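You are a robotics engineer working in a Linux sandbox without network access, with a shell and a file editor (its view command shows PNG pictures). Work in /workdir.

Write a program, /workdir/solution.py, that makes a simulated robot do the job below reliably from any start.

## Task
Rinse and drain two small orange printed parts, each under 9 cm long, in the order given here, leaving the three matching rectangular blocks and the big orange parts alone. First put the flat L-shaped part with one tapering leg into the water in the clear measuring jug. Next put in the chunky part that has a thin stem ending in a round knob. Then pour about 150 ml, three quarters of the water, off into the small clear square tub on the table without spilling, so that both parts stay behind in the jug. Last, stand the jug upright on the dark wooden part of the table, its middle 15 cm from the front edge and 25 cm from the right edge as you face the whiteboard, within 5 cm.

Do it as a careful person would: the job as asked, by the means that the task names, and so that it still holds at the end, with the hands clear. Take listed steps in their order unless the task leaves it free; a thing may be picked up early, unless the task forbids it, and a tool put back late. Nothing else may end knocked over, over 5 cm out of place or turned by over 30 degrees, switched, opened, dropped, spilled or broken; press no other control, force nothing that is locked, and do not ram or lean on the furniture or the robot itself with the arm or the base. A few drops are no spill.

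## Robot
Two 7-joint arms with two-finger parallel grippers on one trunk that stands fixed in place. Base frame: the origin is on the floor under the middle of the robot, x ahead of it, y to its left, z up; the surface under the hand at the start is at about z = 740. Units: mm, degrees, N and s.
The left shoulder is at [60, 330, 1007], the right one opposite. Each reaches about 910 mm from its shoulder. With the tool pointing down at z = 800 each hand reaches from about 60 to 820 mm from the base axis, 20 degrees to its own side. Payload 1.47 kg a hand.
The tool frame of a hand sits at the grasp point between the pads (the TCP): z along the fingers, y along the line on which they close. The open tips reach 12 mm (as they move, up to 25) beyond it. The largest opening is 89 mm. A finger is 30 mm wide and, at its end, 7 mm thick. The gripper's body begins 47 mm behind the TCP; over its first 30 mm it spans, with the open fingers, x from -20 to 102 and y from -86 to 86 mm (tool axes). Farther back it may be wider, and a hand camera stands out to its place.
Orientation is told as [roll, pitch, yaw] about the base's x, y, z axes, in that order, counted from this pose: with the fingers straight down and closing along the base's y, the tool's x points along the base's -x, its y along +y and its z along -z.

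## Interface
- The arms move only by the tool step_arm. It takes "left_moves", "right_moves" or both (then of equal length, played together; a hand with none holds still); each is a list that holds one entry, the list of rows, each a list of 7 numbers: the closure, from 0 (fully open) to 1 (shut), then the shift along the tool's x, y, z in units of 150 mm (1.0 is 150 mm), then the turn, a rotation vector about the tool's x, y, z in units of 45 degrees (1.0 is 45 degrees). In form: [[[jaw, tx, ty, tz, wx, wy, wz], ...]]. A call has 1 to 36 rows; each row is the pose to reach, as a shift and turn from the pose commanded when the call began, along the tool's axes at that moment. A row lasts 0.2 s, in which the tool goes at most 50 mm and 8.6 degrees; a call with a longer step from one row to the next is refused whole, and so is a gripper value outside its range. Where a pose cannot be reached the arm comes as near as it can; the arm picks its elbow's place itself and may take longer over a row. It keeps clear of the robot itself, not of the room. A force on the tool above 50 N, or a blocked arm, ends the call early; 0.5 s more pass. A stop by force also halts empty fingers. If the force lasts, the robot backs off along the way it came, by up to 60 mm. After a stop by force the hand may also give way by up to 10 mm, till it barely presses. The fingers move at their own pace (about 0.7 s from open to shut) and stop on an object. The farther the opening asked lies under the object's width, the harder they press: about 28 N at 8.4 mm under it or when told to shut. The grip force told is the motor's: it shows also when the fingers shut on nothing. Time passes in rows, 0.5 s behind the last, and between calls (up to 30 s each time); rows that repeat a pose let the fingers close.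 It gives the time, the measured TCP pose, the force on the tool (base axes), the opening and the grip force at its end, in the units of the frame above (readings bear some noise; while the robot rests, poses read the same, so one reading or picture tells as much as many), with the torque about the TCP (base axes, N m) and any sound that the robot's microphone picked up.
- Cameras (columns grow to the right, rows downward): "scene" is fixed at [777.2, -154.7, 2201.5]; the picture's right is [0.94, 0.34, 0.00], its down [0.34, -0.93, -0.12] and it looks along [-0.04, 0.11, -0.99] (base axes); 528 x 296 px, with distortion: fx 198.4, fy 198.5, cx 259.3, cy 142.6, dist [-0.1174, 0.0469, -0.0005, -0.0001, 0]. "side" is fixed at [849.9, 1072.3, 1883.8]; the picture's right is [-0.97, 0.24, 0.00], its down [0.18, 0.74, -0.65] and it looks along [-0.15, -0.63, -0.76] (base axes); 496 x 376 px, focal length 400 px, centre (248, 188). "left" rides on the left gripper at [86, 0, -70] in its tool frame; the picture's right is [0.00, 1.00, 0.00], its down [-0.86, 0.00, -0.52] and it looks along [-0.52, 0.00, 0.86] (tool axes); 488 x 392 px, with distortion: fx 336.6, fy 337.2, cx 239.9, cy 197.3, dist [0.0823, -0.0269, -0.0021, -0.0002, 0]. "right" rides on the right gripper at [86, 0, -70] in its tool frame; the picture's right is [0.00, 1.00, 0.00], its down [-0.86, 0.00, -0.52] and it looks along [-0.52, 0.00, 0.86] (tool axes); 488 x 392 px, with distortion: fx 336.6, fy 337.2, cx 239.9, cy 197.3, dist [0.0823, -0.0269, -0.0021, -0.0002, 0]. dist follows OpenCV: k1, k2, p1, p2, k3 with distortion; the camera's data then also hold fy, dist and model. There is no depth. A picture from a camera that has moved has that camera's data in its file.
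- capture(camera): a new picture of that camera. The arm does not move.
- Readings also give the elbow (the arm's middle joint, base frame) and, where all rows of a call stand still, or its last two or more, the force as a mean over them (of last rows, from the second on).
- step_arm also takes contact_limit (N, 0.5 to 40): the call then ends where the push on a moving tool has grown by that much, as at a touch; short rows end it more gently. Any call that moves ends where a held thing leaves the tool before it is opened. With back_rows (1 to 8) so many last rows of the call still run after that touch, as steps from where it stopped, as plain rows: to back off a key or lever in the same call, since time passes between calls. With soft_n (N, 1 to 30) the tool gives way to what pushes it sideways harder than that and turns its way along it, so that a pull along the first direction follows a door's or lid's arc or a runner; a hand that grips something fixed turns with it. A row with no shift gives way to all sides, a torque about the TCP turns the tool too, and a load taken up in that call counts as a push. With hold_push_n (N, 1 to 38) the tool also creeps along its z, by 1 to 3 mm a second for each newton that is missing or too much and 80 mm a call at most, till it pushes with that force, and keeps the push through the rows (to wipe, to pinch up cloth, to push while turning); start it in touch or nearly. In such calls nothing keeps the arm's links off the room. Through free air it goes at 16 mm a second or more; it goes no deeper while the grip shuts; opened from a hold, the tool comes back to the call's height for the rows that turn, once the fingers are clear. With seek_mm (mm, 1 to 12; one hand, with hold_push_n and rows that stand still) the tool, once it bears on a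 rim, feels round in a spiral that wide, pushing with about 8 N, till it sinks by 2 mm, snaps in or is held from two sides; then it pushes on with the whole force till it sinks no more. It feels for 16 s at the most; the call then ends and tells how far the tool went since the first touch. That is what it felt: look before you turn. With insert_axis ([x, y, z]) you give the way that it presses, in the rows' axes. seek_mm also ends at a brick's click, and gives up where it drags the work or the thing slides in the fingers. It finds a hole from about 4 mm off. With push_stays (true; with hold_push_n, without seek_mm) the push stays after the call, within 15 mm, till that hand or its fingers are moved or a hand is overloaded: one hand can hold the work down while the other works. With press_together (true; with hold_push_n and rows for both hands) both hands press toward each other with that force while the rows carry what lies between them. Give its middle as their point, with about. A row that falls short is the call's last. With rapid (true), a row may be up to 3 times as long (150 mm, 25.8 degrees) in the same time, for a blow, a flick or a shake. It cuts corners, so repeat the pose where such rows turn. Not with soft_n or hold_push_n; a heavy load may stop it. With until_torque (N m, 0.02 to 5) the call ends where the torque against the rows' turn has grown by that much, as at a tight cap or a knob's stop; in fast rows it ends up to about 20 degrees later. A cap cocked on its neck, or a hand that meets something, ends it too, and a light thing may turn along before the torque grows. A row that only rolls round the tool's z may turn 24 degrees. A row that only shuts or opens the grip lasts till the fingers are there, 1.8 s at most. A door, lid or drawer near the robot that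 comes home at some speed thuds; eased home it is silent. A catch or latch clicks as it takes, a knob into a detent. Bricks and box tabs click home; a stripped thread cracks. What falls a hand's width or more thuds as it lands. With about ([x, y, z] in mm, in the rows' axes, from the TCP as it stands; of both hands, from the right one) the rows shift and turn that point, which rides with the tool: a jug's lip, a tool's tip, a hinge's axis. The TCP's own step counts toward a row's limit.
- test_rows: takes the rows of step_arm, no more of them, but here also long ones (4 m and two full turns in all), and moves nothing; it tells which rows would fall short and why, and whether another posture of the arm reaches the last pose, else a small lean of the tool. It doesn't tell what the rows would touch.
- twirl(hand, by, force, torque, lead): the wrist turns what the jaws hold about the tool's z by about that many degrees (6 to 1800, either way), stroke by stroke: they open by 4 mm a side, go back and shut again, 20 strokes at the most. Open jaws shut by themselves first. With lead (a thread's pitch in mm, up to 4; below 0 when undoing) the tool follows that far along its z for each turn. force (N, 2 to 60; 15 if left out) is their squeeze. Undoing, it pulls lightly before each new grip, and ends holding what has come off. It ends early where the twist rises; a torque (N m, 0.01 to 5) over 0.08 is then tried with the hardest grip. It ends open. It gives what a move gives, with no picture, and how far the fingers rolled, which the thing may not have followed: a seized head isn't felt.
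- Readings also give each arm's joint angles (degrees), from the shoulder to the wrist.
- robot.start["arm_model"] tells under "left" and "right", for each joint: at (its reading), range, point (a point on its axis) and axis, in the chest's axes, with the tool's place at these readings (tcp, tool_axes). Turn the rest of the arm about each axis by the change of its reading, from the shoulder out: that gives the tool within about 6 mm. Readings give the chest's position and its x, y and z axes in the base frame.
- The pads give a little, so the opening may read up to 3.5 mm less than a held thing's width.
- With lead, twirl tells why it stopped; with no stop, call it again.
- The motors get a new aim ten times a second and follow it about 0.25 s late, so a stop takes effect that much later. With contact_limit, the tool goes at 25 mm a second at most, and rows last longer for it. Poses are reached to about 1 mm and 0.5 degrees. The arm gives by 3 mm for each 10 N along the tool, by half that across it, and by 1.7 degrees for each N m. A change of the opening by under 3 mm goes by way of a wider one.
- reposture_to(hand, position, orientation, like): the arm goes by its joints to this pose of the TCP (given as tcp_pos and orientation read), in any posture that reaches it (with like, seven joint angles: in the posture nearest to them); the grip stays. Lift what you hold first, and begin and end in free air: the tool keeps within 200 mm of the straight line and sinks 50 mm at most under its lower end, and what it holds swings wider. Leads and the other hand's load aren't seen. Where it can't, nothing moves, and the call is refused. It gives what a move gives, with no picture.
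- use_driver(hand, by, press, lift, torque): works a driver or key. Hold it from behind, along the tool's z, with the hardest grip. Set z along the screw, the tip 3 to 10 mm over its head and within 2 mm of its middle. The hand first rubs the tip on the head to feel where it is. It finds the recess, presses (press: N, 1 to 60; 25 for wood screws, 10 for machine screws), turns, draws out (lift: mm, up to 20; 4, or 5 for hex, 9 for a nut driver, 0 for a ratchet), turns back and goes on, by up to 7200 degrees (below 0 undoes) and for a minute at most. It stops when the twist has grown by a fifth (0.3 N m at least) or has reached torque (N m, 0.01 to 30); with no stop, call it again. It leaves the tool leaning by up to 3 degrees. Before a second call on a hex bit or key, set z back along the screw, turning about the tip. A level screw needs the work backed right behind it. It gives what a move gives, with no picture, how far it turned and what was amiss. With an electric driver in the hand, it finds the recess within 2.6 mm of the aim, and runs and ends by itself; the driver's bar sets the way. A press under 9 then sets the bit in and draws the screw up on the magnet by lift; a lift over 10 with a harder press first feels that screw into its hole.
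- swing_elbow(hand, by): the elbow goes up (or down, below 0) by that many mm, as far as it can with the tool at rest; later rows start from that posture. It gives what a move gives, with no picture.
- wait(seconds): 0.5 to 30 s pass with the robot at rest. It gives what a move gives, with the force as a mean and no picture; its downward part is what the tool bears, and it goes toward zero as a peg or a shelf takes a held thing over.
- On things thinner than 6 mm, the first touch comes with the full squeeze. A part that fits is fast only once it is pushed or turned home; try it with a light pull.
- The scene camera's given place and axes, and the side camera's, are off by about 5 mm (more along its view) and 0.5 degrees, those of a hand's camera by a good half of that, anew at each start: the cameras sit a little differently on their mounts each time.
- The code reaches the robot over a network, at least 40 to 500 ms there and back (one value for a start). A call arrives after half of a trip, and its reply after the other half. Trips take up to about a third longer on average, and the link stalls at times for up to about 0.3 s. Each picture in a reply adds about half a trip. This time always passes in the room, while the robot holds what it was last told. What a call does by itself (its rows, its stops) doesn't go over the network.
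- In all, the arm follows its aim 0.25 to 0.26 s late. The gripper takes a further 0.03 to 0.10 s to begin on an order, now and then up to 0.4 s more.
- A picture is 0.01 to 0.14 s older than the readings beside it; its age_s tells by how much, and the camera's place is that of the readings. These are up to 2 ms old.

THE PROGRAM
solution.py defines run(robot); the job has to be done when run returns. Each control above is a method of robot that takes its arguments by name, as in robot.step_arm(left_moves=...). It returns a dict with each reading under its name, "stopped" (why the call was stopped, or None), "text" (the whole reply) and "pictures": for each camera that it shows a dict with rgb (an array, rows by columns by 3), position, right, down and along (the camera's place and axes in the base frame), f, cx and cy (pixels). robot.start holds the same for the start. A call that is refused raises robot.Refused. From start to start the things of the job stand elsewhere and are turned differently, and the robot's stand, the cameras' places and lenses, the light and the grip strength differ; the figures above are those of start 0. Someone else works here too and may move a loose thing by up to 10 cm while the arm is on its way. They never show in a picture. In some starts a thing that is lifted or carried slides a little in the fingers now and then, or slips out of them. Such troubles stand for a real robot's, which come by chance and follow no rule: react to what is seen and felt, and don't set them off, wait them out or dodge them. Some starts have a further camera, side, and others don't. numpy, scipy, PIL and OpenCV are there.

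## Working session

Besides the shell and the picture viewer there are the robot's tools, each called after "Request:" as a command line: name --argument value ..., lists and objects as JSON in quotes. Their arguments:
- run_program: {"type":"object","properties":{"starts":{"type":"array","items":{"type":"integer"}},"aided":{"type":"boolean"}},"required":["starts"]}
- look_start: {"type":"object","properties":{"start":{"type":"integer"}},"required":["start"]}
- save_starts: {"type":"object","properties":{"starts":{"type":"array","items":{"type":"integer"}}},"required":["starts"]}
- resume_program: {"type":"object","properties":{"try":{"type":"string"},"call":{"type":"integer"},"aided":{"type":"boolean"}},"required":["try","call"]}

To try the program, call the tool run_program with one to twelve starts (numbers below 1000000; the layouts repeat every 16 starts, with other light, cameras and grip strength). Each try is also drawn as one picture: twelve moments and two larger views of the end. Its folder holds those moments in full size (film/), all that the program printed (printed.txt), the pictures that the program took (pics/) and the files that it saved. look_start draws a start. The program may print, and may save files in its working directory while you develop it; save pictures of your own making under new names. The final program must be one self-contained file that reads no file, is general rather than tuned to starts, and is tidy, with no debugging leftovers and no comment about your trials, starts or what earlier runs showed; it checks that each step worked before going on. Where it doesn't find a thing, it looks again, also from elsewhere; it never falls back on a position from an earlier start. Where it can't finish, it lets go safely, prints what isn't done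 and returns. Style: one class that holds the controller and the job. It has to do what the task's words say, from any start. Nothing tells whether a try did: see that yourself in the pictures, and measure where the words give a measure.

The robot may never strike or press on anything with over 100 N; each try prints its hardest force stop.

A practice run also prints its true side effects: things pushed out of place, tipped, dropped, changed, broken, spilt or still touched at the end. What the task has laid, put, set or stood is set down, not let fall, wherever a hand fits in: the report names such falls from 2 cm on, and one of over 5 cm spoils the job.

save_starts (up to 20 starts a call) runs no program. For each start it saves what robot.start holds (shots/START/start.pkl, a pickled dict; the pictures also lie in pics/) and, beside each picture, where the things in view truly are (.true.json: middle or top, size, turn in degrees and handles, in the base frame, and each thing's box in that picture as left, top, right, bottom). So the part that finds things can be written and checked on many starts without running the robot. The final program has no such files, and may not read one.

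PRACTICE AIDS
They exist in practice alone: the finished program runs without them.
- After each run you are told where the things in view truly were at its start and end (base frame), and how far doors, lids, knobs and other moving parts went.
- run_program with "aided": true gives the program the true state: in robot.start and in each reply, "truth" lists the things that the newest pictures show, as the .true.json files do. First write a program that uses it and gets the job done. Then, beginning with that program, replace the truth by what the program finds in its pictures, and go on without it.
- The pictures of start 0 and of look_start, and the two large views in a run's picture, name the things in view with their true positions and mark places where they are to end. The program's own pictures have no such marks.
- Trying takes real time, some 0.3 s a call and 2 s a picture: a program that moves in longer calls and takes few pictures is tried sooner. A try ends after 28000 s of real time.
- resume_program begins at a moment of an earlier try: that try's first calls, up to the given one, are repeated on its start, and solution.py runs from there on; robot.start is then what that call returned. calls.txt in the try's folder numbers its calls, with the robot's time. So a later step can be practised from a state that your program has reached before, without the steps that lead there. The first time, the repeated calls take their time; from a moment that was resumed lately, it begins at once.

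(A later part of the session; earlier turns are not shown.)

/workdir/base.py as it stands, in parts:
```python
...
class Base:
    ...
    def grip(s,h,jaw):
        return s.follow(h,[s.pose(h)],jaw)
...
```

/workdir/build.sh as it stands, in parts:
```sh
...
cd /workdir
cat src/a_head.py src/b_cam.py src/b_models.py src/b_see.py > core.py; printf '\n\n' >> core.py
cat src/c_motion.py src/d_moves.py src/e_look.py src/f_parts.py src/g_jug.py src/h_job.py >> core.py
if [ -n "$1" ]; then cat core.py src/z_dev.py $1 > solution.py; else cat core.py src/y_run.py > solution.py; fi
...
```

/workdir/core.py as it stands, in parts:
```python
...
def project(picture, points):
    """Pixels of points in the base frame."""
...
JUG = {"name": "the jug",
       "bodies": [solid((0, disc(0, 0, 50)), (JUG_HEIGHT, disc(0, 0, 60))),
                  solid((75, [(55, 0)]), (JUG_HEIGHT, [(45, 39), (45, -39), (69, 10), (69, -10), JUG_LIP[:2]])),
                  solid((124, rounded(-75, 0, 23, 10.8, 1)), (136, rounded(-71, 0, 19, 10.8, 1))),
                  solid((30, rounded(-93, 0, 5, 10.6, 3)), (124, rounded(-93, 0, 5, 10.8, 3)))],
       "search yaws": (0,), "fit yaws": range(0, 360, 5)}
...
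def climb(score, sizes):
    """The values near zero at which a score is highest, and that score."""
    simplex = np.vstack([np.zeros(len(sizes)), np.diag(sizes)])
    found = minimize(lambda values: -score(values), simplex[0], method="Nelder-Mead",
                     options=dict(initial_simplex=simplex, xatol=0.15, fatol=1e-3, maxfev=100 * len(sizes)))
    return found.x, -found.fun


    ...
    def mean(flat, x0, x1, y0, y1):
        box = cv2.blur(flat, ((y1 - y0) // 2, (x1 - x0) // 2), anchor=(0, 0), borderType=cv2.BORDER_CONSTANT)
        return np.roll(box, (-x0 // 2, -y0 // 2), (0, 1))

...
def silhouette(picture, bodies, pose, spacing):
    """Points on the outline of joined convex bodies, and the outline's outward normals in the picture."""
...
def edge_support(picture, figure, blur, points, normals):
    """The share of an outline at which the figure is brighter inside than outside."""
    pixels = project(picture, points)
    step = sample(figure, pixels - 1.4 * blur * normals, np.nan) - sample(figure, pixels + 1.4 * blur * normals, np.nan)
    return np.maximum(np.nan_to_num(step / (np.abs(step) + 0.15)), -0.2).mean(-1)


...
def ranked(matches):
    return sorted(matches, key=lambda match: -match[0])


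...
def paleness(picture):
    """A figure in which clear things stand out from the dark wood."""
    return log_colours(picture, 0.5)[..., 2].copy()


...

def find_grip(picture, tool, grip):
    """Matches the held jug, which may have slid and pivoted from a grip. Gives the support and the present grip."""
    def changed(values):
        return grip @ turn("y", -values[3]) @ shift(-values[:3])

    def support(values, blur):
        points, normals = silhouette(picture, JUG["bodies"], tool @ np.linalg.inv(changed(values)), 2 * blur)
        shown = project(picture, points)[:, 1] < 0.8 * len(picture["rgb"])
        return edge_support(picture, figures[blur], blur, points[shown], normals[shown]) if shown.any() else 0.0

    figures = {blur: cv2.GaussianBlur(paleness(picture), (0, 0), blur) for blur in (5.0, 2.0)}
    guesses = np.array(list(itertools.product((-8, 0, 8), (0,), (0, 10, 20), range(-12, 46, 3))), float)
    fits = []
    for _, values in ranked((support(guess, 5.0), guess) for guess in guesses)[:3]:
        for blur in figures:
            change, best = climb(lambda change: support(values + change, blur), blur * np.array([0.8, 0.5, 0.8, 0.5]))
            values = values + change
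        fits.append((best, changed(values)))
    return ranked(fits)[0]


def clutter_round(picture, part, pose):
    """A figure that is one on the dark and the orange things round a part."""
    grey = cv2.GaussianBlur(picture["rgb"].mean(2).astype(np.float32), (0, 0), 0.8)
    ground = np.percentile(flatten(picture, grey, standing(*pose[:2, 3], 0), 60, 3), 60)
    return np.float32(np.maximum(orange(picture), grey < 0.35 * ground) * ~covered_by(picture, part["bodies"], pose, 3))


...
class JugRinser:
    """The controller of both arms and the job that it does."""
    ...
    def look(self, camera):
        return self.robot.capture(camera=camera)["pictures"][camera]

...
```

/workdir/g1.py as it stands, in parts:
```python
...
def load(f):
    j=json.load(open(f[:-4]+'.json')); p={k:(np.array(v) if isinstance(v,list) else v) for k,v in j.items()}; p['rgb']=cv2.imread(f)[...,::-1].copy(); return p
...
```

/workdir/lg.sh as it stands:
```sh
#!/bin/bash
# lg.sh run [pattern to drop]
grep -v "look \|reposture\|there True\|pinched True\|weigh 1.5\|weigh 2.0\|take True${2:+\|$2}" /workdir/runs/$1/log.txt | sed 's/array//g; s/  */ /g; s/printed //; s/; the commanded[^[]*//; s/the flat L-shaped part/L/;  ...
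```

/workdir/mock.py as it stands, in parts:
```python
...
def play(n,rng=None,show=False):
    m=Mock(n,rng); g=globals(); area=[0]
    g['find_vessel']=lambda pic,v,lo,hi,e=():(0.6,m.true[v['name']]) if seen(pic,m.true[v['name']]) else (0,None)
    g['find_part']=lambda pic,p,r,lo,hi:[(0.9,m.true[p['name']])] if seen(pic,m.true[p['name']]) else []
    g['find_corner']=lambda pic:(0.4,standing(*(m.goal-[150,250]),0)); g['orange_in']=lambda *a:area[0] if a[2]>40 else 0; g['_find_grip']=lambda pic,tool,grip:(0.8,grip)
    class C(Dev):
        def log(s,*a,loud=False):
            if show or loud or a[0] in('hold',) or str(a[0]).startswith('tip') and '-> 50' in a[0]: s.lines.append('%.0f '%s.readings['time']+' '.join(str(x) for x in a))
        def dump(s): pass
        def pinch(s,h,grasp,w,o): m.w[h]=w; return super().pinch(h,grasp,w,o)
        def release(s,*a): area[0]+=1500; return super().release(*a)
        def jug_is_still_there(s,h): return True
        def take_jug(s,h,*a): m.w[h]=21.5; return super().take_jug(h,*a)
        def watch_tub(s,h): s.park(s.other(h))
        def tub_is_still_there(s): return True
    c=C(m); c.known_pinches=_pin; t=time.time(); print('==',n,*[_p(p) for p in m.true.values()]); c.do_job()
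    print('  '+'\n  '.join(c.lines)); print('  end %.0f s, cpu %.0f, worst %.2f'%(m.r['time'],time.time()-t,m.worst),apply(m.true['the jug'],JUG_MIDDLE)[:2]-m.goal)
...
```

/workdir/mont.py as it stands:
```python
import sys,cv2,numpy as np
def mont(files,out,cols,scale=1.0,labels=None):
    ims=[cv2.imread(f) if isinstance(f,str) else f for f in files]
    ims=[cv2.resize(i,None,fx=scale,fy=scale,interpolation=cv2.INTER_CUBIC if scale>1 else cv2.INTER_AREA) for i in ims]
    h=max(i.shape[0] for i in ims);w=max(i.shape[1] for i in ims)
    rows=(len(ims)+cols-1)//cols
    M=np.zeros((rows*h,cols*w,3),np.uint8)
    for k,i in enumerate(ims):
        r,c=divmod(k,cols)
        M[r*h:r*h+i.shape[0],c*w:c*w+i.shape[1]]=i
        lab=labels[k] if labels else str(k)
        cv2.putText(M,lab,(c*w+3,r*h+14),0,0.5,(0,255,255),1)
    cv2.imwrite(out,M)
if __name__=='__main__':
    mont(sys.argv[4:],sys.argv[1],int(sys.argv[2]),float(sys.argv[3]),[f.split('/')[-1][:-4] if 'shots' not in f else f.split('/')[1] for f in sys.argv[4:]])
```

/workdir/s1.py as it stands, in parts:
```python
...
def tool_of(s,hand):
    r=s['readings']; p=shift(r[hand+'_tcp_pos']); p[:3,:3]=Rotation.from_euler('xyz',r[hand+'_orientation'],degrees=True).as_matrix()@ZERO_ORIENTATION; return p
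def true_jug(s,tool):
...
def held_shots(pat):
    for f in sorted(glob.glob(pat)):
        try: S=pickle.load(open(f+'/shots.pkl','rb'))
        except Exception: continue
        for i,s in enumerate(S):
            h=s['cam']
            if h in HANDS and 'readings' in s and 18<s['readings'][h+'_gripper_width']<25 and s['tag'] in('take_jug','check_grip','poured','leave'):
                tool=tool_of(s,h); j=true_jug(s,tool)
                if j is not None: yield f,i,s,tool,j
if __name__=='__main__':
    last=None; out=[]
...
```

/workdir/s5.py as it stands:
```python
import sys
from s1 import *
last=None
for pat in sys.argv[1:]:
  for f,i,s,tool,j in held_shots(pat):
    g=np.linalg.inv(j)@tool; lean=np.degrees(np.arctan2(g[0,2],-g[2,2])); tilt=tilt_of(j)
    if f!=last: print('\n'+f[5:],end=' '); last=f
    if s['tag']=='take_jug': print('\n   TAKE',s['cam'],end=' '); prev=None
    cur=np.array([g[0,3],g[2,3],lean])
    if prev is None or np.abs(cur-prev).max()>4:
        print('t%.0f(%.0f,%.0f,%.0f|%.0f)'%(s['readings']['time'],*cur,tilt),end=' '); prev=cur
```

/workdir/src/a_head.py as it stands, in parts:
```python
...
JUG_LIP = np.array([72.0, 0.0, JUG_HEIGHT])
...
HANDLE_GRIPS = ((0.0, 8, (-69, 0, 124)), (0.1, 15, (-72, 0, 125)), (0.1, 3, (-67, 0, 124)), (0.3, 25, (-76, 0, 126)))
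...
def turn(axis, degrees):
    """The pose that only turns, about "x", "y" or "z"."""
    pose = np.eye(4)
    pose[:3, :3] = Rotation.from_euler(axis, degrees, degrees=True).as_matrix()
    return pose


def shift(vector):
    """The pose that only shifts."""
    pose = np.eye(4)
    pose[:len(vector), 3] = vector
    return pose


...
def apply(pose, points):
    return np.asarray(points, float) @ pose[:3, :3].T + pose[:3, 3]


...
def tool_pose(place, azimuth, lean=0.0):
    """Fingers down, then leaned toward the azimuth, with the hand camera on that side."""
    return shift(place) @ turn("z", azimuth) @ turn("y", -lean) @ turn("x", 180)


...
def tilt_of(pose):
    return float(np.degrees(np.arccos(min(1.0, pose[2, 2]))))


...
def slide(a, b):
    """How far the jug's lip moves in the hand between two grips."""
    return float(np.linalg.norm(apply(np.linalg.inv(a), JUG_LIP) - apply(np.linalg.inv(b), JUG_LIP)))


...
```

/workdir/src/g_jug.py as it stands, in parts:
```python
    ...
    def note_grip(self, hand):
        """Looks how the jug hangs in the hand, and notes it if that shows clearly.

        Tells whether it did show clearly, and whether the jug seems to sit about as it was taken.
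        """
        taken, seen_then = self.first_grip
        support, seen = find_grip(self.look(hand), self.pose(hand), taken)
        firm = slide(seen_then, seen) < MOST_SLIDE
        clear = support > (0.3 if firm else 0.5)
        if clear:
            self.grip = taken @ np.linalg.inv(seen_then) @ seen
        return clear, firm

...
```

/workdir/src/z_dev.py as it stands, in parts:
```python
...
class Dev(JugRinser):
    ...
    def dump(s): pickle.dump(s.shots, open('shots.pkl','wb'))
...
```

```bash
cd /workdir; ./lg.sh 029_start66 | sed -n '14,70p' | cut -c1-130; echo; ./lg.sh 029_start67 | head -48 | cut -c1-140; python3 s5.py 'runs/029_*' | cut -c1-200
```

```text
167/321 goal [ 430. -272.]
174/331 locate the tub (424 161 34) area 0
179/344 locate the jug (483 -112 90) area 4036
179/365 hold (([ 430., -272.]), 'right', ([-72., 0., 125.]), ([ 14., -5., -3., 130., 18., 54., 90.])) 21s
179/379 watchers {'left': ([ 2., -3., 0.]), 'scene': ([ 5., 12., 0.]), 'side': ([-13., -2., 0.])}
218/466 grip True (-72 125 15) slide 0 support 0.81 tilt 19.5 true 20
227/509 grip True (-73 124 15) slide 1 support 0.80 tilt 20.5 true 21
236/585 tip az 150 -> 50.0 True [ 47. 30. 9. 82. -42. 71. 99.]
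257/629 weigh 20.0 3.97 tool [526. 104. 975.] 21.1 [0.01, 0.02, 0.03]
257/640 grip True (-69 139 11) slide 6 support 0.53 tilt 45.6 true 50
274/763 tip az 150 -> 68.0 True [ 62. 32. 5. 84. -60. 82. 116.]
289/942 weigh 12.0 3.07 tool [483. 128. 985.] 21.1 [0.09, 0.09, -0.04]
289/950 grip unclearFalse (-69 139 11) slide 6 support 0.44 tilt 68.2 true 72
299/1042 tip az 150 -> 20.0 True [ 32. 37. 14. 68. -18. 74. 77.]
299/1042 poured False 92 ml
302/1102 grip True (-74 126 15) slide 3 support 0.81 tilt 24.2 true 24
310/1169 grip True (-74 124 16) slide 2 support 0.75 tilt 0.4 true 0
316/1185 grip True (-74 125 16) slide 2 support 0.79 tilt 0.0 true 0
322/1198 STOP right [ 540. -152. 865.] [-0.1, 0.4, -1.9] w 21.1 21.1  10 (right hand): the force on the tool changed by as much as
322/1198 lowered True [ 476. -115. 740.]
322/1201 leave ([487.0, -121.0, 813.0], 0)
332/1218 locate the tub (424 160 34) area 0
336/1227 locate the jug (475 -116 151) area 3588
336/1233 hold (([ 430., -272.]), 'right', ([-69., 0., 124.]), ([ 21., 14., -4., 104., 7., 68., 43.])) 6s
336/1248 watchers {'left': ([ 1., -1., 0.]), 'scene': ([ 5., 13., 0.]), 'side': ([-12., -1., 0.])}
371/1380 grip True (-68 122 8) slide 2 support 0.82 tilt 19.9 true 20
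384/1494 grip True (-70 122 9) slide 2 support 0.76 tilt 21.2 true 20
392/1563 tip az 151 -> 50.0 True [ 53. 29. 4. 85. -46. 70. 104.]
392/1576 grip True (-59 127 3) slide 15 support 0.52 tilt 43.2 true 49
409/1645 tip az 151 -> 68.0 True [ 68. 35. -1. 86. -65. 82. 120.]
425/1700 weigh 12.0 2.74 tool [487. 125. 971.] 20.9 [0.02, 0.06, 0.0]
425/1708 grip True (-69 150 6) slide 21 support 0.42 tilt 71.4 true 74
432/1730 tip az 151 -> 73.7 True [ 71. 34. -1. 84. -65. 87. 121.]
448/1774 weigh 12.0 2.47 tool [460. 138. 991.] 20.9 [0.03, 0.08, 0.01]
455/1800 tip az 151 -> 20.0 True [ 37. 34. 9. 71. -20. 72. 79.]
455/1800 poured True 153 ml
459/1827 grip True (-69 126 9) slide 4 support 0.78 tilt 23.0 true 23
467/1864 grip True (-68 126 8) slide 2 support 0.70 tilt 1.3 true 1
472/1876 grip True (-69 123 9) slide 1 support 0.72 tilt 1.3 true 1
477/1885 STOP right [ 452. -329. 865.] [-0.8, 0.1, -1.2] w 20.9 20.9  11 (right hand): the force on the tool changed by as much as
477/1885 lowered True [ 428. -267. 741.]
477/1887 leave ([431.0, -274.0, 813.0], 0)
487/1899 locate the jug (426 -263 111) area 3091
492/1905 locate the tub (423 160 34) area 0

18/34 locate the jug (529 -110 90) area 0
28/61 locate the tub (483 161 -12) area 0
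32/78 find L (753 243 118) z 748 like 0.95
32/97 pinch plan ('left', '0.47', ([750., 236., 772.]), 'az -92 lean 20 w 24')
64/119 TRUTH gripper finger [761.0, 242.0, 747.0] 118.0 -> [680.0, 201.0, 747.0] 115.0 0
65/120 release [751. 240. 773.] 0.0 [0.5, -0.4, -0.1]
70/124 pinched False 88.6
75/146 find L (672 205 114) z 748 like 0.94
75/155 pinch plan ('left', '0.94', ([682., 225., 768.]), 'az -144 lean 0 w 35')
113/188 WIDTH 35.3 34.0
127/206 STOP left [ 543. -101. 912.] [0.7, 0.3, 0.6] w 34.0 34.0  21 (left hand): the force on the tool changed by as much as was asked[]
147/228 release [687. 227. 770.] 34.0 [-0.1, -0.5, 1.7]
157/244 locate the jug (530 -108 90) area 0
164/266 find L (672 205 120) z 748 like 0.94
164/270 pinch plan ('left', '0.37', ([669., 193., 768.]), 'az -90 lean 0 w 24')
219/330 release [ 526. -110. 862.] 24.5 [1.0, 0.6, 0.6]
223/334 TRUTH gripper finger [538.0, -111.0, 840.0] 60.0 -> [542.0, -122.0, 767.0] 48.0 1
232/352 locate the jug (530 -108 90) area 1963
242/374 find T (737 -14 -160) z 750 like 0.92
242/403 pinch plan ('left', '0.28', ([736., 2., 771.]), 'az -70 lean 40 w 46')
304/474 release [ 530. -108. 860.] 45.8 [0.8, -0.3, -0.7]
308/480 TRUTH gripper finger [541.0, -123.0, 768.0] 49.0 -> [536.0, -130.0, 772.0] 49.0 17
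308/480 TRUTH pivot arm [529.0, -99.0, 812.0] 180.0 -> [526.0, -101.0, 765.0] 160.0 34
316/494 locate the jug (530 -108 90) area 3562
328/513 goal [ 476. -268.]
335/522 locate the tub (484 163 -13) area 0
339/531 locate the jug (530 -109 90) area 4011
339/537 hold (([ 476., -268.]), 'right', ([-69., 0., 124.]), ([ 23., 5., -9., 118., 10., 56., 97.])) 6s
339/552 watchers {'left': ([-0., -3., 0.]), 'scene': ([ 0., -5., 0.]), 'side': ([10., 1., 0.])}
374/612 grip True (-68 135 8) slide 11 support 0.79 tilt 0.0 true 0
379/620 STOP right [ 530. -178. 879.] [-0.2, 0.6, -2.6] w 21.4 21.4  4 (right hand): the force on the tool changed by as much as was asked[]
379/624 grip True (-69 136 8) slide 13 support 0.79 tilt 0.2 true 0
384/638 grip True (-68 135 8) slide 11 support 0.80 tilt 0.2 true 0
391/647 STOP right [ 532. -178. 879.] [-0.4, 0.8, -1.9] w 21.4 21.4  10 (right hand): the force on the tool changed by as much as was asked[
391/647 lowered True [ 532. -109. 744.]
391/650 leave ([532.0, -118.0, 813.0], 0)
396/656 take False 88.7
401/662 locate the tub (488 164 -13) area 0
405/669 locate the jug (534 -103 91) area 4037
405/672 hold (([ 476., -268.]), 'right', ([-69., 0., 124.]), ([ 23., 6., -10., 116., 11., 56., 98.])) 3s
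405/681 watchers {'left': ([-4., -5., 0.]), 'scene': ([-4., -7., 0.]), 'side': ([ 6., -1., 0.])}
440/762 grip True (-69 124 9) slide 2 support 0.80 tilt 20.7 true 20
451/805 grip True (-68 125 7) slide 2 support 0.82 tilt 18.4 true 19
460/883 tip az 131 -> 50.0 True [ 60. 44. -11. 62. -34. 85. 107.]
481/928 weigh 20.0 3.96 tool [562. 79. 971.] 20.8 [0.03, 0.06, 0.0]
481/939 grip True (-72 134 10) slide 16 support 0.55 tilt 53.0 true 53
496/1051 tip az 131 -> 68.0 True [ 68. 53. -16. 51. -42. 95. 109.]
511/1261 weigh 12.0 3.16 tool [536. 110. 985.] 20.8 [0.06, 0.05, 0.01]

029_start33 
   TAKE left t303(-72,125,8|0) t434(-73,130,10|21) 
029_start38 
   TAKE right t216(-72,126,8|0) t328(-74,132,11|23) 
029_start50 
   TAKE right t211(-76,126,15|0) t346(-79,132,18|29) 
029_start55 
   TAKE left t220(-72,126,8|0) t372(-73,131,10|21) 
029_start61 
   TAKE left t267(-75,125,15|0) 
029_start62 
   TAKE left t226(-73,124,8|0) t253(-74,134,12|24) 
029_start65 
   TAKE left t262(-72,123,8|0) t437(-75,131,11|23) 
029_start66 
   TAKE right t208(-75,126,15|0) 
   TAKE right t361(-72,124,8|0) 
029_start67 
   TAKE right t367(-73,125,8|0) t374(-73,138,8|0) 
   TAKE right t429(-72,125,8|0) t481(-74,129,10|53) 
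029_start68 
   TAKE right t204(-72,124,8|0) 
```

```bash
cd /workdir && cat src/f_parts.py
```

```text
    # ------------------------------------------------------------------ the parts

    def find(self, part, near, doubted):
        """Looks for a part round a pose, then all over the table, lying on its base and then on any side.

        A match counts for less where it was doubted before. Gives the picture, the likeness and the pose.
        """
        count = len(BENCH_VIEWS + WOOD_VIEWS)
        nearby = [] if near is None else [(self.look_down(near), part["rests"], around(near, 200))]
        all_over = ((picture, rests, TABLE_AREA) for rests in (part["rests"][:1], part["rests"])
                    for picture in self.views(itertools.islice(self.table_views, count)))
        for picture, rests, area in itertools.chain(nearby, all_over):
            matches = ranked((likeness - 0.03 * sum(apart(pose, doubt) < 25 for doubt in doubted), pose)
                             for likeness, pose in find_part(picture, part, rests, *area) if apart(pose, self.jug) > 55)
            if matches and matches[0][0] > LIKENESS:
                return picture, *matches[0]
        raise RuntimeError(f"{part['name']} is not to be seen on the table")

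    def plan_pinch(self, picture, part, pose, failed):
        """The easiest pinch of a part that keeps off its neighbours, with a hand that also reaches into the jug."""
        rest = rest_of(part, pose)
        key = part["name"], rest.tobytes()
        if key not in self.known_pinches:
            self.known_pinches[key] = pinches(apply(rest, part["skin"]))
        clutter = clutter_round(picture, part, pose)
        options = []
        for cost, grasp, width, opening in self.known_pinches[key]:
            grasp = pose @ np.linalg.inv(rest) @ grasp
            path = [grasp @ shift([0, 0, -100]), grasp]
            room = [(self.clearance(apply(tool, HAND_BALLS[:, :3])) - HAND_BALLS[:, 3]).min() for tool in path]
            soles = apply(grasp, [(x, side * (opening / 2 + y), 18) for x in range(-16, 17, 4)
                                  for y in range(-6, 13, 3) for side in (1, -1)])
            cost += 3 * sample(clutter, project(picture, soles)).mean() + max(0, 25 - min(room)) / 25
            cost += 0.5 * sum(max(gap(grasp, tried)) < 15 for tried in failed)
            if room[0] > 5 and room[1] > -12:
                options.append((cost, path, width, opening))
        ways_in = self.ways_into_jug(np.zeros((1, 3)))
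        return self.easiest(options, [hand for hand in HANDS if self.easiest(ways_in, [hand])])

    def pinch(self, hand, grasp, width, opening):
        """Comes down round a part and grips it. Tells whether it is in the hand."""
        self.set_opening(hand, opening)
        self.feel(hand, [shift(50 * UP) @ grasp, grasp])
        if gap(self.pose(hand), grasp)[0] < 6 and abs(self.set_opening(hand, 0) - width) < 6:
            return True
        self.release(hand, opening)
        return False

    def release(self, hand, opening=None):
        """Opens the fingers a little, draws them straight up and opens them fully. Gives the pose where they opened."""
        pose = self.pose(hand)
        self.set_opening(hand, opening or self.opening(hand) + 14)
        if pose[2, 3] < RELEASE_Z + 80:
            self.move(hand, [shift(100 * UP) @ pose], speed=100.0)
        self.set_opening(hand, FULL_OPENING)
        return pose

    def pick(self, part, near):
        """Finds a part and grips it. Gives the hand and the part's corners in the tool frame."""
        doubted, failed, sighting = [], [], None
        for _ in range(12):
            picture, from_afar, near = sighting or self.find(part, near, doubted)
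            sighting, choice = None, self.plan_pinch(picture, part, near, failed)
            if choice is None:
                doubted.append(near)
                continue
            hand, joints, (_, (before, grasp), width, opening) = choice
            if self.go(hand, before, joints):
                picture = self.look(hand)
                close_up, seen = (find_part(picture, part, [rest_of(part, near)], *around(near, 130)) or [(0, near)])[0]
                if max(gap(seen, near)) > 15 and close_up > LIKENESS:
                    sighting = picture, close_up, seen
                    continue
                if max(gap(seen, near)) > 15 or (from_afar + close_up) / 2 < LIKENESS + 0.01:
                    doubted.append(near)
                elif self.pinch(hand, seen @ np.linalg.inv(near) @ grasp, width, opening):
                    return hand, apply(np.linalg.inv(self.pose(hand)) @ seen, np.concatenate(part["bodies"]))
            failed.append(grasp)
        raise RuntimeError(f"{part['name']} could not be gripped")

    def ways_into_jug(self, corners):
        """Options to lower a held part into the middle of the jug, as deep as the hand fits."""
        outline = np.vstack([corners, [(x, y, -20) for x in (-15, 15) for y in (-38, 38)]])
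        options = []
        for azimuth, lean in itertools.product(range(0, 360, 30), (0, 15, 30, 40)):
            tool = tool_pose([0, 0, RELEASE_Z + lean / 4], azimuth, lean)
            middle, radius = cv2.minEnclosingCircle(apply(tool, outline)[:, :2].astype(np.float32))
            tool = shift(self.jug[:2, 3] - middle) @ tool
            options.append((lean / 60 + max(0, radius - 45) / 15, [shift(115 * UP) @ tool, tool]))
        return options

    def lower_into_jug(self, hand, corners):
        """Carries a held part over the jug and down into it. Tells whether it is inside."""
        choice = self.easiest(self.ways_into_jug(corners), [hand])
        if choice is None:
            return False
        _, joints, (_, (over, inside)) = choice
        if not (self.go(hand, over, joints) and self.holds_something(hand) and self.jug_is_still_there(hand)):
            return False
        if self.feel(hand, [inside], speed=20.0) and self.holds_something(hand):
            self.move(hand, [shift(5 * UP) @ self.pose(hand)])
        return self.pose(hand)[2, 3] < inside[2, 3] + 15 and self.jug_is_still_there(hand)

    def put_in_jug(self, hand, corners):
        """Lets go of a held part in the jug, or puts it back if that fails. Gives the pose where it left the hand."""
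        origin = self.pose(hand)
        self.move(hand, [shift(60 * UP) @ origin], speed=100.0)
        inside = self.holds_something(hand) and self.lower_into_jug(hand, corners)
        if self.holds_something(hand) and not inside:
            self.go(hand, shift(50 * UP) @ origin)
            self.feel(hand, [origin])
        return self.release(hand)

    def rinse(self, part, covered):
        """Puts a part into the jug, in which orange things cover an area. Gives the area that they cover then."""
        last = None
        for _ in range(7):
            last = self.put_in_jug(*self.pick(part, last))
            area = self.measure_jug()
            if area > covered + 400 or (area > 500 and apart(last, self.jug) < 35):
                return area
        raise RuntimeError(f"{part['name']} did not get into the jug")
```

```bash
cd /workdir && python3 - <<'E'
from s1 import *
from mont import mont
ims=[];lab=[]
for f,i,s,tool,j in list(held_shots('runs/029_start66'))+list(held_shots('runs/029_start67')):
    if s['tag']=='check_grip' and tilt_of(j)>45 and len(ims)<6:
        im=s['rgb'][...,::-1].copy()
        for pose,col in ((j,(0,255,0)),(tool@np.linalg.inv(s['grip']),(0,0,255))):
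            for u,v in project(s,silhouette(s,JUG['bodies'],pose,10)[0]): cv2.circle(im,(int(u),int(v)),1,col,-1)
        ims.append(im); lab.append('%s %d tilt %.0f'%(f[-2:],i,tilt_of(j)))
mont(ims,'v/s.png',3,1.0,lab)
E
```

```text
(no output)
```

View /workdir/v/s.png

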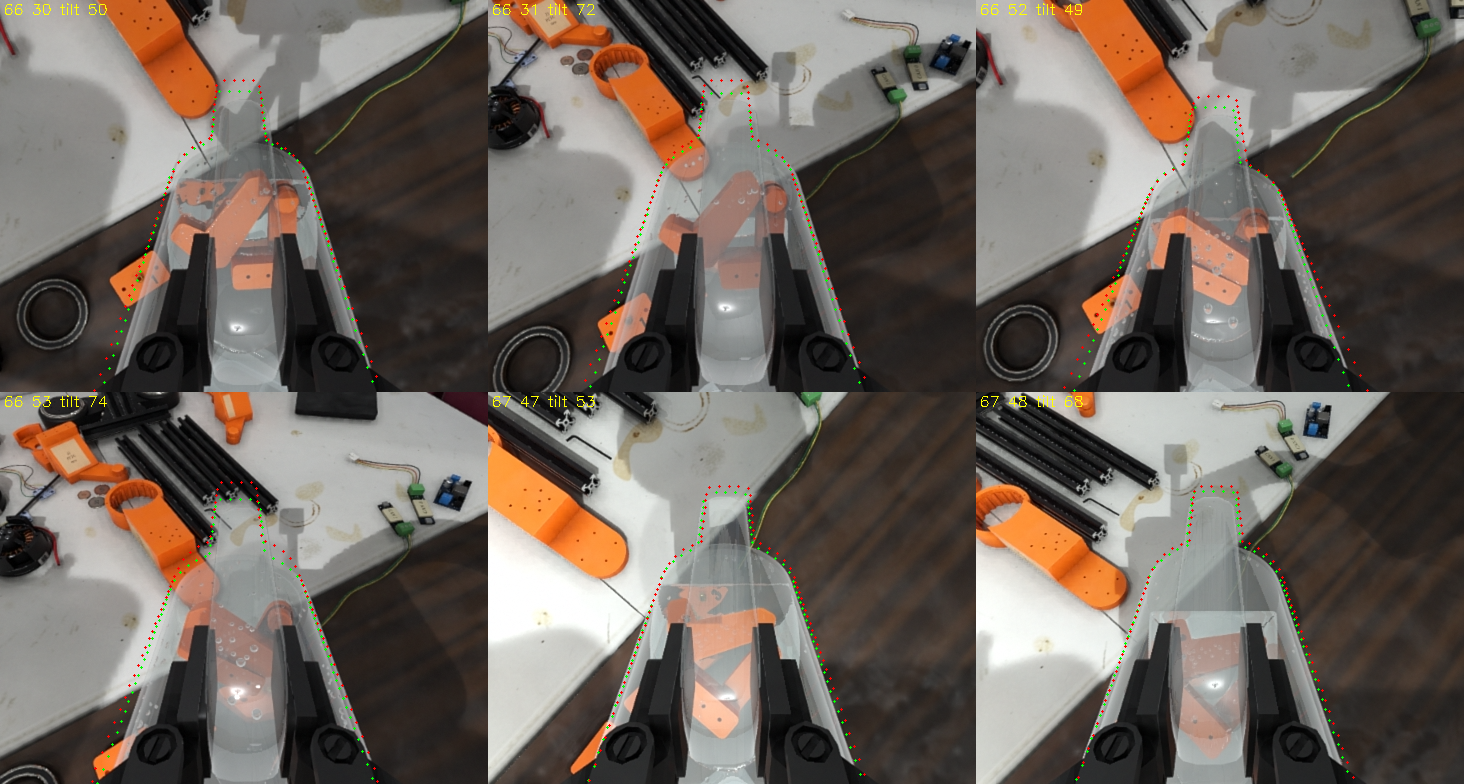

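```bash
cd /workdir && cat > s7.py <<'E'
import sys,time,os
os.environ['OMP_NUM_THREADS']='1'
from s1 import *
cv2.setNumThreads(1)
def holds():
    cur=None
    for pat in ('runs/024_*','runs/027_*','runs/028_*','runs/029_*'):
        for f,i,s,tool,j in held_shots(pat):
            if s['tag']=='take_jug':
                if cur and len(cur)>1: yield cur
                cur=[]
            if cur is not None and s['tag'] in('take_jug','check_grip'): cur.append((f[5:],i,{k:v for k,v in s.items() if k not in('truth','readings')},tool,j))
    yield cur
if not os.path.exists('holds.pkl'): pickle.dump(list(holds()),open('holds.pkl','wb'))
H=pickle.load(open('holds.pkl','rb'))
def fg(picture, tool, grip, last, lam):
    def changed(values):
        return grip @ turn("y", -values[3]) @ shift(-values[:3])
    marks=np.array([JUG_LIP,[0,0,0]]); was=apply(np.linalg.inv(last),marks)
    def support(values, blur):
        inv=np.linalg.inv(changed(values))
        points, normals = silhouette(picture, JUG["bodies"], tool @ inv, 2 * blur)
        shown = project(picture, points)[:, 1] < 0.8 * len(picture["rgb"])
        moved=np.linalg.norm(apply(inv,marks)-was,axis=1).mean()
        return (edge_support(picture, figures[blur], blur, points[shown], normals[shown]) if shown.any() else 0.0)-lam*min(moved,30)
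    figures = {blur: cv2.GaussianBlur(paleness(picture), (0, 0), blur) for blur in (5.0, 2.0)}
    guesses = np.array(list(itertools.product((-8, 0, 8), (0,), (0, 10, 20), range(-12, 46, 3))), float)
    fits = []
    for _, values in ranked((support(guess, 5.0), guess) for guess in guesses)[:3]:
        for blur in figures:
            change, best = climb(lambda change: support(values + change, blur), blur * np.array([0.8, 0.5, 0.8, 0.5]))
            values = values + change
        fits.append((best, changed(values)))
    return ranked(fits)[0]
if __name__=='__main__':
  lam=float(sys.argv[1]); out=[]
  for h in H:
    f,i,s,tool,j=h[0]; g=np.linalg.inv(j)@tool; lean=np.degrees(np.arctan2(g[0,2],-g[2,2]))
    _,l,pt=min(HANDLE_GRIPS,key=lambda x:abs(x[1]-lean)); taken=tool_pose(pt,180,-l); g0=g
    then=fg(s,tool,taken,taken,0)[1]; last=then; est=taken
    for f,i,s,tool,j in h[1:]:
        sup,seen=fg(s,tool,taken,last,lam); firm=slide(then,seen)<25; clear=sup>(0.3 if firm else 0.5)
        if clear: last=seen; est=taken@np.linalg.inv(then)@seen
        true=taken@np.linalg.inv(g0)@np.linalg.inv(j)@tool
        out.append((f,i,tilt_of(j),sup,firm,clear,slide(then,seen),slide(taken,true),slide(est,true),tilt_of(tool@np.linalg.inv(est))-tilt_of(j)))
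  pickle.dump(out,open('s7_%s.pkl'%sys.argv[1],'wb'))
E
python3 -c "
import s7; print(len(s7.H),sum(map(len,s7.H)))"; time ( (python3 s7.py 0 &) ; timeout 560 python3 s7.py 0.004 )
```

```text
34 291
real	9m20.027s
user	9m11.399s
sys	0m0.701s
```

```bash
cd /workdir && sleep 100; ls s7_*; ps aux | grep s7 | head -3
```

```text
agent     9587  0.0  0.0   4320  2652 ?        S    06:49   0:00 grep s7ls: cannot access 's7_*': No such file or directory
```

```bash
cd /workdir && cat > s8.py <<'E'
import pickle,sys,numpy as np
for lam in sys.argv[1:]:
    o=pickle.load(open('s7_%s.pkl'%lam,'rb')); o=[r for r in o if not (r[0]=='028_start62' and 60<=r[1]<=64)]
    A=np.array([r[2:] for r in o],float); e=A[:,6]; pour=A[:,0]>45
    print(lam,len(A),'lip err rms %.1f max %.0f | pouring rms %.1f max %.0f n>12: %d | tilt rms %.1f'%(np.sqrt((e**2).mean()),e.max(),np.sqrt((e[pour]**2).mean()),e[pour].max(),(e[pour]>12).sum(),A[:,7].std()),'false alarms',((A[:,2]==0)&(A[:,5]<18)).sum(),'missed',((A[:,2]==1)&(A[:,5]>30)).sum())
    print('   ',[(r[0][2]+r[0][-2:],r[1],'t%.0f s%.2f%s est%.0f true%.0f err%.0f'%(r[2],r[3],'' if r[5] else '?',r[6],r[7],r[8])) for r in o if r[8]>12 or (not r[4] and r[7]<18)])
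E
(python3 s7.py 0.004 > /dev/null 2>&1 &); while pgrep -f "s7.py 0$" >/dev/null; do sleep 5; done; (python3 s7.py 0.008 > /dev/null 2>&1 &); python3 s8.py 0
```

```text
0 253 lip err rms 3.5 max 19 | pouring rms 4.4 max 19 n>12: 2 | tilt rms 1.2 false alarms 3 missed 0
    [('824', 37, 't1 s0.25? est25 true1 err4'), ('862', 84, 't77 s0.30? est72 true7 err5'), ('966', 31, 't72 s0.44? est40 true1 err6'), ('966', 52, 't49 s0.52 est16 true2 err16'), ('966', 53, 't74 s0.42 est21 true2 err19')]
```

```bash
cd /workdir && for k in $(seq 110); do pgrep -f "s7.py" >/dev/null || break; sleep 5; done; ls s7_*
```

```text
s7_0.pkl
```

```bash
cd /workdir && for k in $(seq 110); do pgrep -f "s7.py" >/dev/null || break; sleep 5; done; python3 s8.py 0.004 0.008
```

```text
0.004 253 lip err rms 4.5 max 15 | pouring rms 3.7 max 8 n>12: 0 | tilt rms 1.0 false alarms 0 missed 1
    [('438', 26, 't36 s0.74 est13 true25 err13'), ('438', 27, 't40 s0.69 est36 true49 err14'), ('438', 28, 't34 s0.71 est38 true49 err12'), ('862', 47, 't23 s0.75 est19 true32 err15')]
0.008 253 lip err rms 8.0 max 40 | pouring rms 6.3 max 24 n>12: 6 | tilt rms 1.4 false alarms 0 missed 10
    [('424', 40, 't42 s0.60 est11 true42 err32'), ('4t3', 38, 't6 s0.61 est10 true26 err21'), ('433', 46, 't37 s0.74 est12 true28 err18'), ('433', 47, 't35 s0.69 est13 true28 err17'), ('438', 26, 't36 s0.69 est10 true25 err17'), ('438', 27, 't40 s0.61 est10 true49 err40'), ('438', 28, 't34 s0.51 est11 true49 err39'), ('855', 32, 't50 s0.79 est8 true20 err14'), ('855', 33, 't68 s0.82 est9 true21 err14'), ('855', 34, 't72 s0.83 est9 true21 err14'), ('855', 35, 't74 s0.83 est9 true20 err13'), ('861', 27, 't31 s0.63 est22 true35 err15'), ('862', 30, 't55 s0.64 est9 true28 err24'), ('862', 33, 't22 s0.58 est19 true35 err18'), ('862',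 34, 't0 s0.72 est23 true35 err14'), ('862', 47, 't23 s0.69 est13 true32 err21'), ('862', 87, 't25 s0.64 est12 true25 err15'), ('862', 88, 't0 s0.70 est13 true23 err13'), ('962', 27, 't24 s0.73 est8 true20 err15'), ('962', 31, 't51 s0.76 est8 true22 err16')]
```

```bash
cd /workdir && cat > s9.py <<'E'
from s7 import *
if not os.path.exists('fits0.pkl'):
    F=[]
    for h in H:
        f,i,s,tool,j=h[0]; g=np.linalg.inv(j)@tool; lean=np.degrees(np.arctan2(g[0,2],-g[2,2]))
        _,l,pt=min(HANDLE_GRIPS,key=lambda x:abs(x[1]-lean)); taken=tool_pose(pt,180,-l)
        F.append((taken,g,[fg(s,tool,taken,taken,0) for f,i,s,tool,j in h]))
    pickle.dump(F,open('fits0.pkl','wb'))
F=pickle.load(open('fits0.pkl','rb'))
def sup_at(picture,tool,grip):
    points, normals = silhouette(picture, JUG["bodies"], tool @ np.linalg.inv(grip), 4.0)
    shown = project(picture, points)[:, 1] < 0.8 * len(picture["rgb"])
    return edge_support(picture, cv2.GaussianBlur(paleness(picture), (0, 0), 2.0), 2.0, points[shown], normals[shown])
for m in sys.argv[1:]:
    out=[]
    for h,(taken,g0,fits) in zip(H,F):
        then=fits[0][1]; last=then; est=taken
        for (f,i,s,tool,j),(sup,seen) in zip(h[1:],fits[1:]):
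            old=sup_at(s,tool,last)
            if m[0]=='r':
                if (sup-old)<float(m[1:])*(0.85-sup): sup,seen=old,last
            elif sup-old<float(m): sup,seen=old,last
            firm=slide(then,seen)<25; clear=sup>(0.3 if firm else 0.5)
            if clear: last=seen; est=taken@np.linalg.inv(then)@seen
            true=taken@np.linalg.inv(g0)@np.linalg.inv(j)@tool
            out.append((f,i,tilt_of(j),sup,firm,clear,slide(then,seen),slide(taken,true),slide(est,true),tilt_of(tool@np.linalg.inv(est))-tilt_of(j)))
    pickle.dump(out,open('s7_m%s.pkl'%m,'wb'))
E
(python3 s7.py 0.002 > /dev/null 2>&1 &); (python3 s9.py 0.05 0.1 0.15 r0.3 r0.5 > s9.txt 2>&1 &); sleep 570
```

```text
(no output)
```

```bash
cd /workdir && for k in $(seq 110); do pgrep -f "s[79].py" >/dev/null || break; sleep 5; done; cat s9.txt; python3 s8.py 0.002 m0.05 m0.1 m0.15 mr0.3 mr0.5
```

```text
Traceback (most recent call last):
  File "/workdir/s8.py", line 3, in <module>
    o=pickle.load(open('s7_%s.pkl'%lam,'rb')); o=[r for r in o if not (r[0]=='028_start62' and 60<=r[1]<=64)]
                  ~~~~^^^^^^^^^^^^^^^^^^^^^^
FileNotFoundError: [Errno 2] No such file or directory: 's7_0.002.pkl'
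```

```bash
cd /workdir; ps aux | grep "s[79].py" | cut -c1-160; ls s7_* fits0.pkl; cat s9.txt; free -m
```

```text
fits0.pkl
s7_0.002.pkl
s7_0.004.pkl
s7_0.008.pkl
s7_0.pkl
s7_m0.05.pkl
s7_m0.1.pkl
s7_m0.15.pkl
s7_mr0.3.pkl
s7_mr0.5.pkl
               total        used        free      shared  buff/cache   available
Mem:            3987         269        3812          13          58        3718
Swap:              0           0           0
```

```bash
cd /workdir && python3 s8.py 0.002 m0.05 m0.1 m0.15 mr0.3 mr0.5 | cut -c1-700
```

```text
0.002 253 lip err rms 3.7 max 23 | pouring rms 3.9 max 23 n>12: 1 | tilt rms 1.0 false alarms 0 missed 1
    [('966', 31, 't72 s0.43 est24 true1 err23')]
m0.05 253 lip err rms 2.9 max 9 | pouring rms 2.9 max 7 n>12: 0 | tilt rms 0.7 false alarms 0 missed 0
    []
m0.1 253 lip err rms 2.9 max 9 | pouring rms 3.0 max 8 n>12: 0 | tilt rms 0.8 false alarms 0 missed 0
    []
m0.15 253 lip err rms 3.1 max 9 | pouring rms 3.2 max 9 n>12: 0 | tilt rms 0.9 false alarms 0 missed 0
    []
mr0.3 253 lip err rms 3.1 max 12 | pouring rms 3.5 max 12 n>12: 1 | tilt rms 0.8 false alarms 0 missed 0
    [('967', 47, 't53 s0.48 est2 true11 err12')]
mr0.5 253 lip err rms 3.4 max 13 | pouring rms 4.1 max 13 n>12: 2 | tilt rms 0.9 false alarms 0 missed 0
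    [('967', 47, 't53 s0.48 est2 true11 err12'), ('967', 48, 't68 s0.41 est2 true11 err13')]
```

```bash
cd /workdir && python3 - <<'E'
p='src/b_see.py'; s=open(p).read()
old=s[s.index("def find_grip(picture, tool, grip):"):s.index("def clutter_round(")]
new='''def find_grip(picture, tool, grip, known=()):
    """Matches the held jug, which may have slid and pivoted from a grip. Gives the support and the present grip.

    A known grip stands unless another matches clearly better, for the jug hardly shows before pale things.
    """
    def changed(values):
        return grip @ turn("y", -values[3]) @ shift(-values[:3])

    def support(held, blur):
        points, normals = silhouette(picture, JUG["bodies"], tool @ np.linalg.inv(held), 2 * blur)
        shown = project(picture, points)[:, 1] < 0.8 * len(picture["rgb"])
        return edge_support(picture, figures[blur], blur, points[shown], normals[shown]) if shown.any() else 0.0

    figures = {blur: cv2.GaussianBlur(paleness(picture), (0, 0), blur) for blur in (5.0, 2.0)}
    guesses = np.array(list(itertools.product((-8, 0, 8), (0,), (0, 10, 20), range(-12, 46, 3))), float)
    fits = [(support(held, 2.0) + 0.1, held) for held in known]
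    for _, values in ranked((support(changed(guess), 5.0), guess) for guess in guesses)[:3]:
        for blur in figures:
            sizes = blur * np.array([0.8, 0.5, 0.8, 0.5])
            change, best = climb(lambda change: support(changed(values + change), blur), sizes)
            values = values + change
        fits.append((best, changed(values)))
    return ranked(fits)[0]


'''
s=s.replace(old,new); open(p,'w').write(s)
p='src/g_jug.py'; s=open(p).read()
s=s.replace('''        support, seen = find_grip(self.look(hand), self.pose(hand), taken)
''','''        seen_last = seen_then @ np.linalg.inv(taken) @ self.grip
        support, seen = find_grip(self.look(hand), self.pose(hand), taken, [seen_last])
''')
open(p,'w').write(s)
s=open('mock.py').read().replace("lambda pic,tool,grip:(0.8,grip)","lambda pic,tool,grip,known=():(0.8,grip)"); open('mock.py','w').write(s)
E
./build.sh; awk 'length>120' solution.py | wc -l; python3 mock.py show 13 | tail -12 | cut -c1-140
python3 - <<'E'
import pickle
from core import *
H=pickle.load(open('holds.pkl','rb')); F=pickle.load(open('fits0.pkl','rb'))
class R: pass
for h,(taken,g0,fits) in zip(H,F):
    if h[0][0] in('029_start66','028_start62'):
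        c=JugRinser.__new__(JugRinser); c.grip=taken; c.first_grip=(taken,fits[0][1]); out=[]
        for f,i,s,tool,j in h[1:6]:
            c.look=lambda hand:s; c.pose=lambda hand:tool
            r=c.note_grip('left'); true=taken@np.linalg.inv(g0)@np.linalg.inv(j)@tool
            out.append('%d %d%d true%.0f err%.0f'%(i,*r,slide(taken,true),slide(c.grip,true)))
        print(h[0][0],' | '.join(out),flush=True)
E
```

```text
1276 solution.py
0
  266 look 21 left note_grip
  266 grip True (-72 125 15) slide 0 support 0.80 tilt 0.0 true []
  268 look 22 left note_grip
  268 grip True (-72 125 15) slide 0 support 0.80 tilt 0.0 true []
  271 STOP left [ 435. -162.  862.] [0.3, 0.0, 0.1] w 21.5 21.5 touch []
  271 lowered True [ 363. -171.  737.]
  280 look 23 left look_down
  280 locate the jug (363 -171 -173) area 3000
  283 look 24 left look_down
  283 locate the tub (370 160 179) area 0
  287 reposture left True [-21. -31. -20. 124.  27.  77. -17.] 
  end 287 s, cpu 48, worst 0.31 [-0. -0.]
028_start62 26 11 true1 err1 | 27 11 true12 err3 | 30 10 true28 err5 | 33 10 true35 err2 | 34 10 true35 err3
028_start62 47 10 true32 err3
028_start62 59 11 true1 err1 | 60 00 true110 err110 | 61 00 true110 err110 | 62 00 true104 err104 | 63 00 true107 err107
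028_start62 76 11 true2 err2 | 77 11 true7 err7 | 80 11 true7 err7 | 81 11 true8 err8 | 82 11 true7 err7
029_start66 26 11 true1 err1 | 27 11 true1 err1 | 30 11 true1 err1 | 31 11 true1 err1 | 34 11 true1 err1
029_start66 48 11 true2 err2 | 49 11 true2 err2 | 52 11 true2 err2 | 53 11 true2 err2 | 56 11 true3 err3
```

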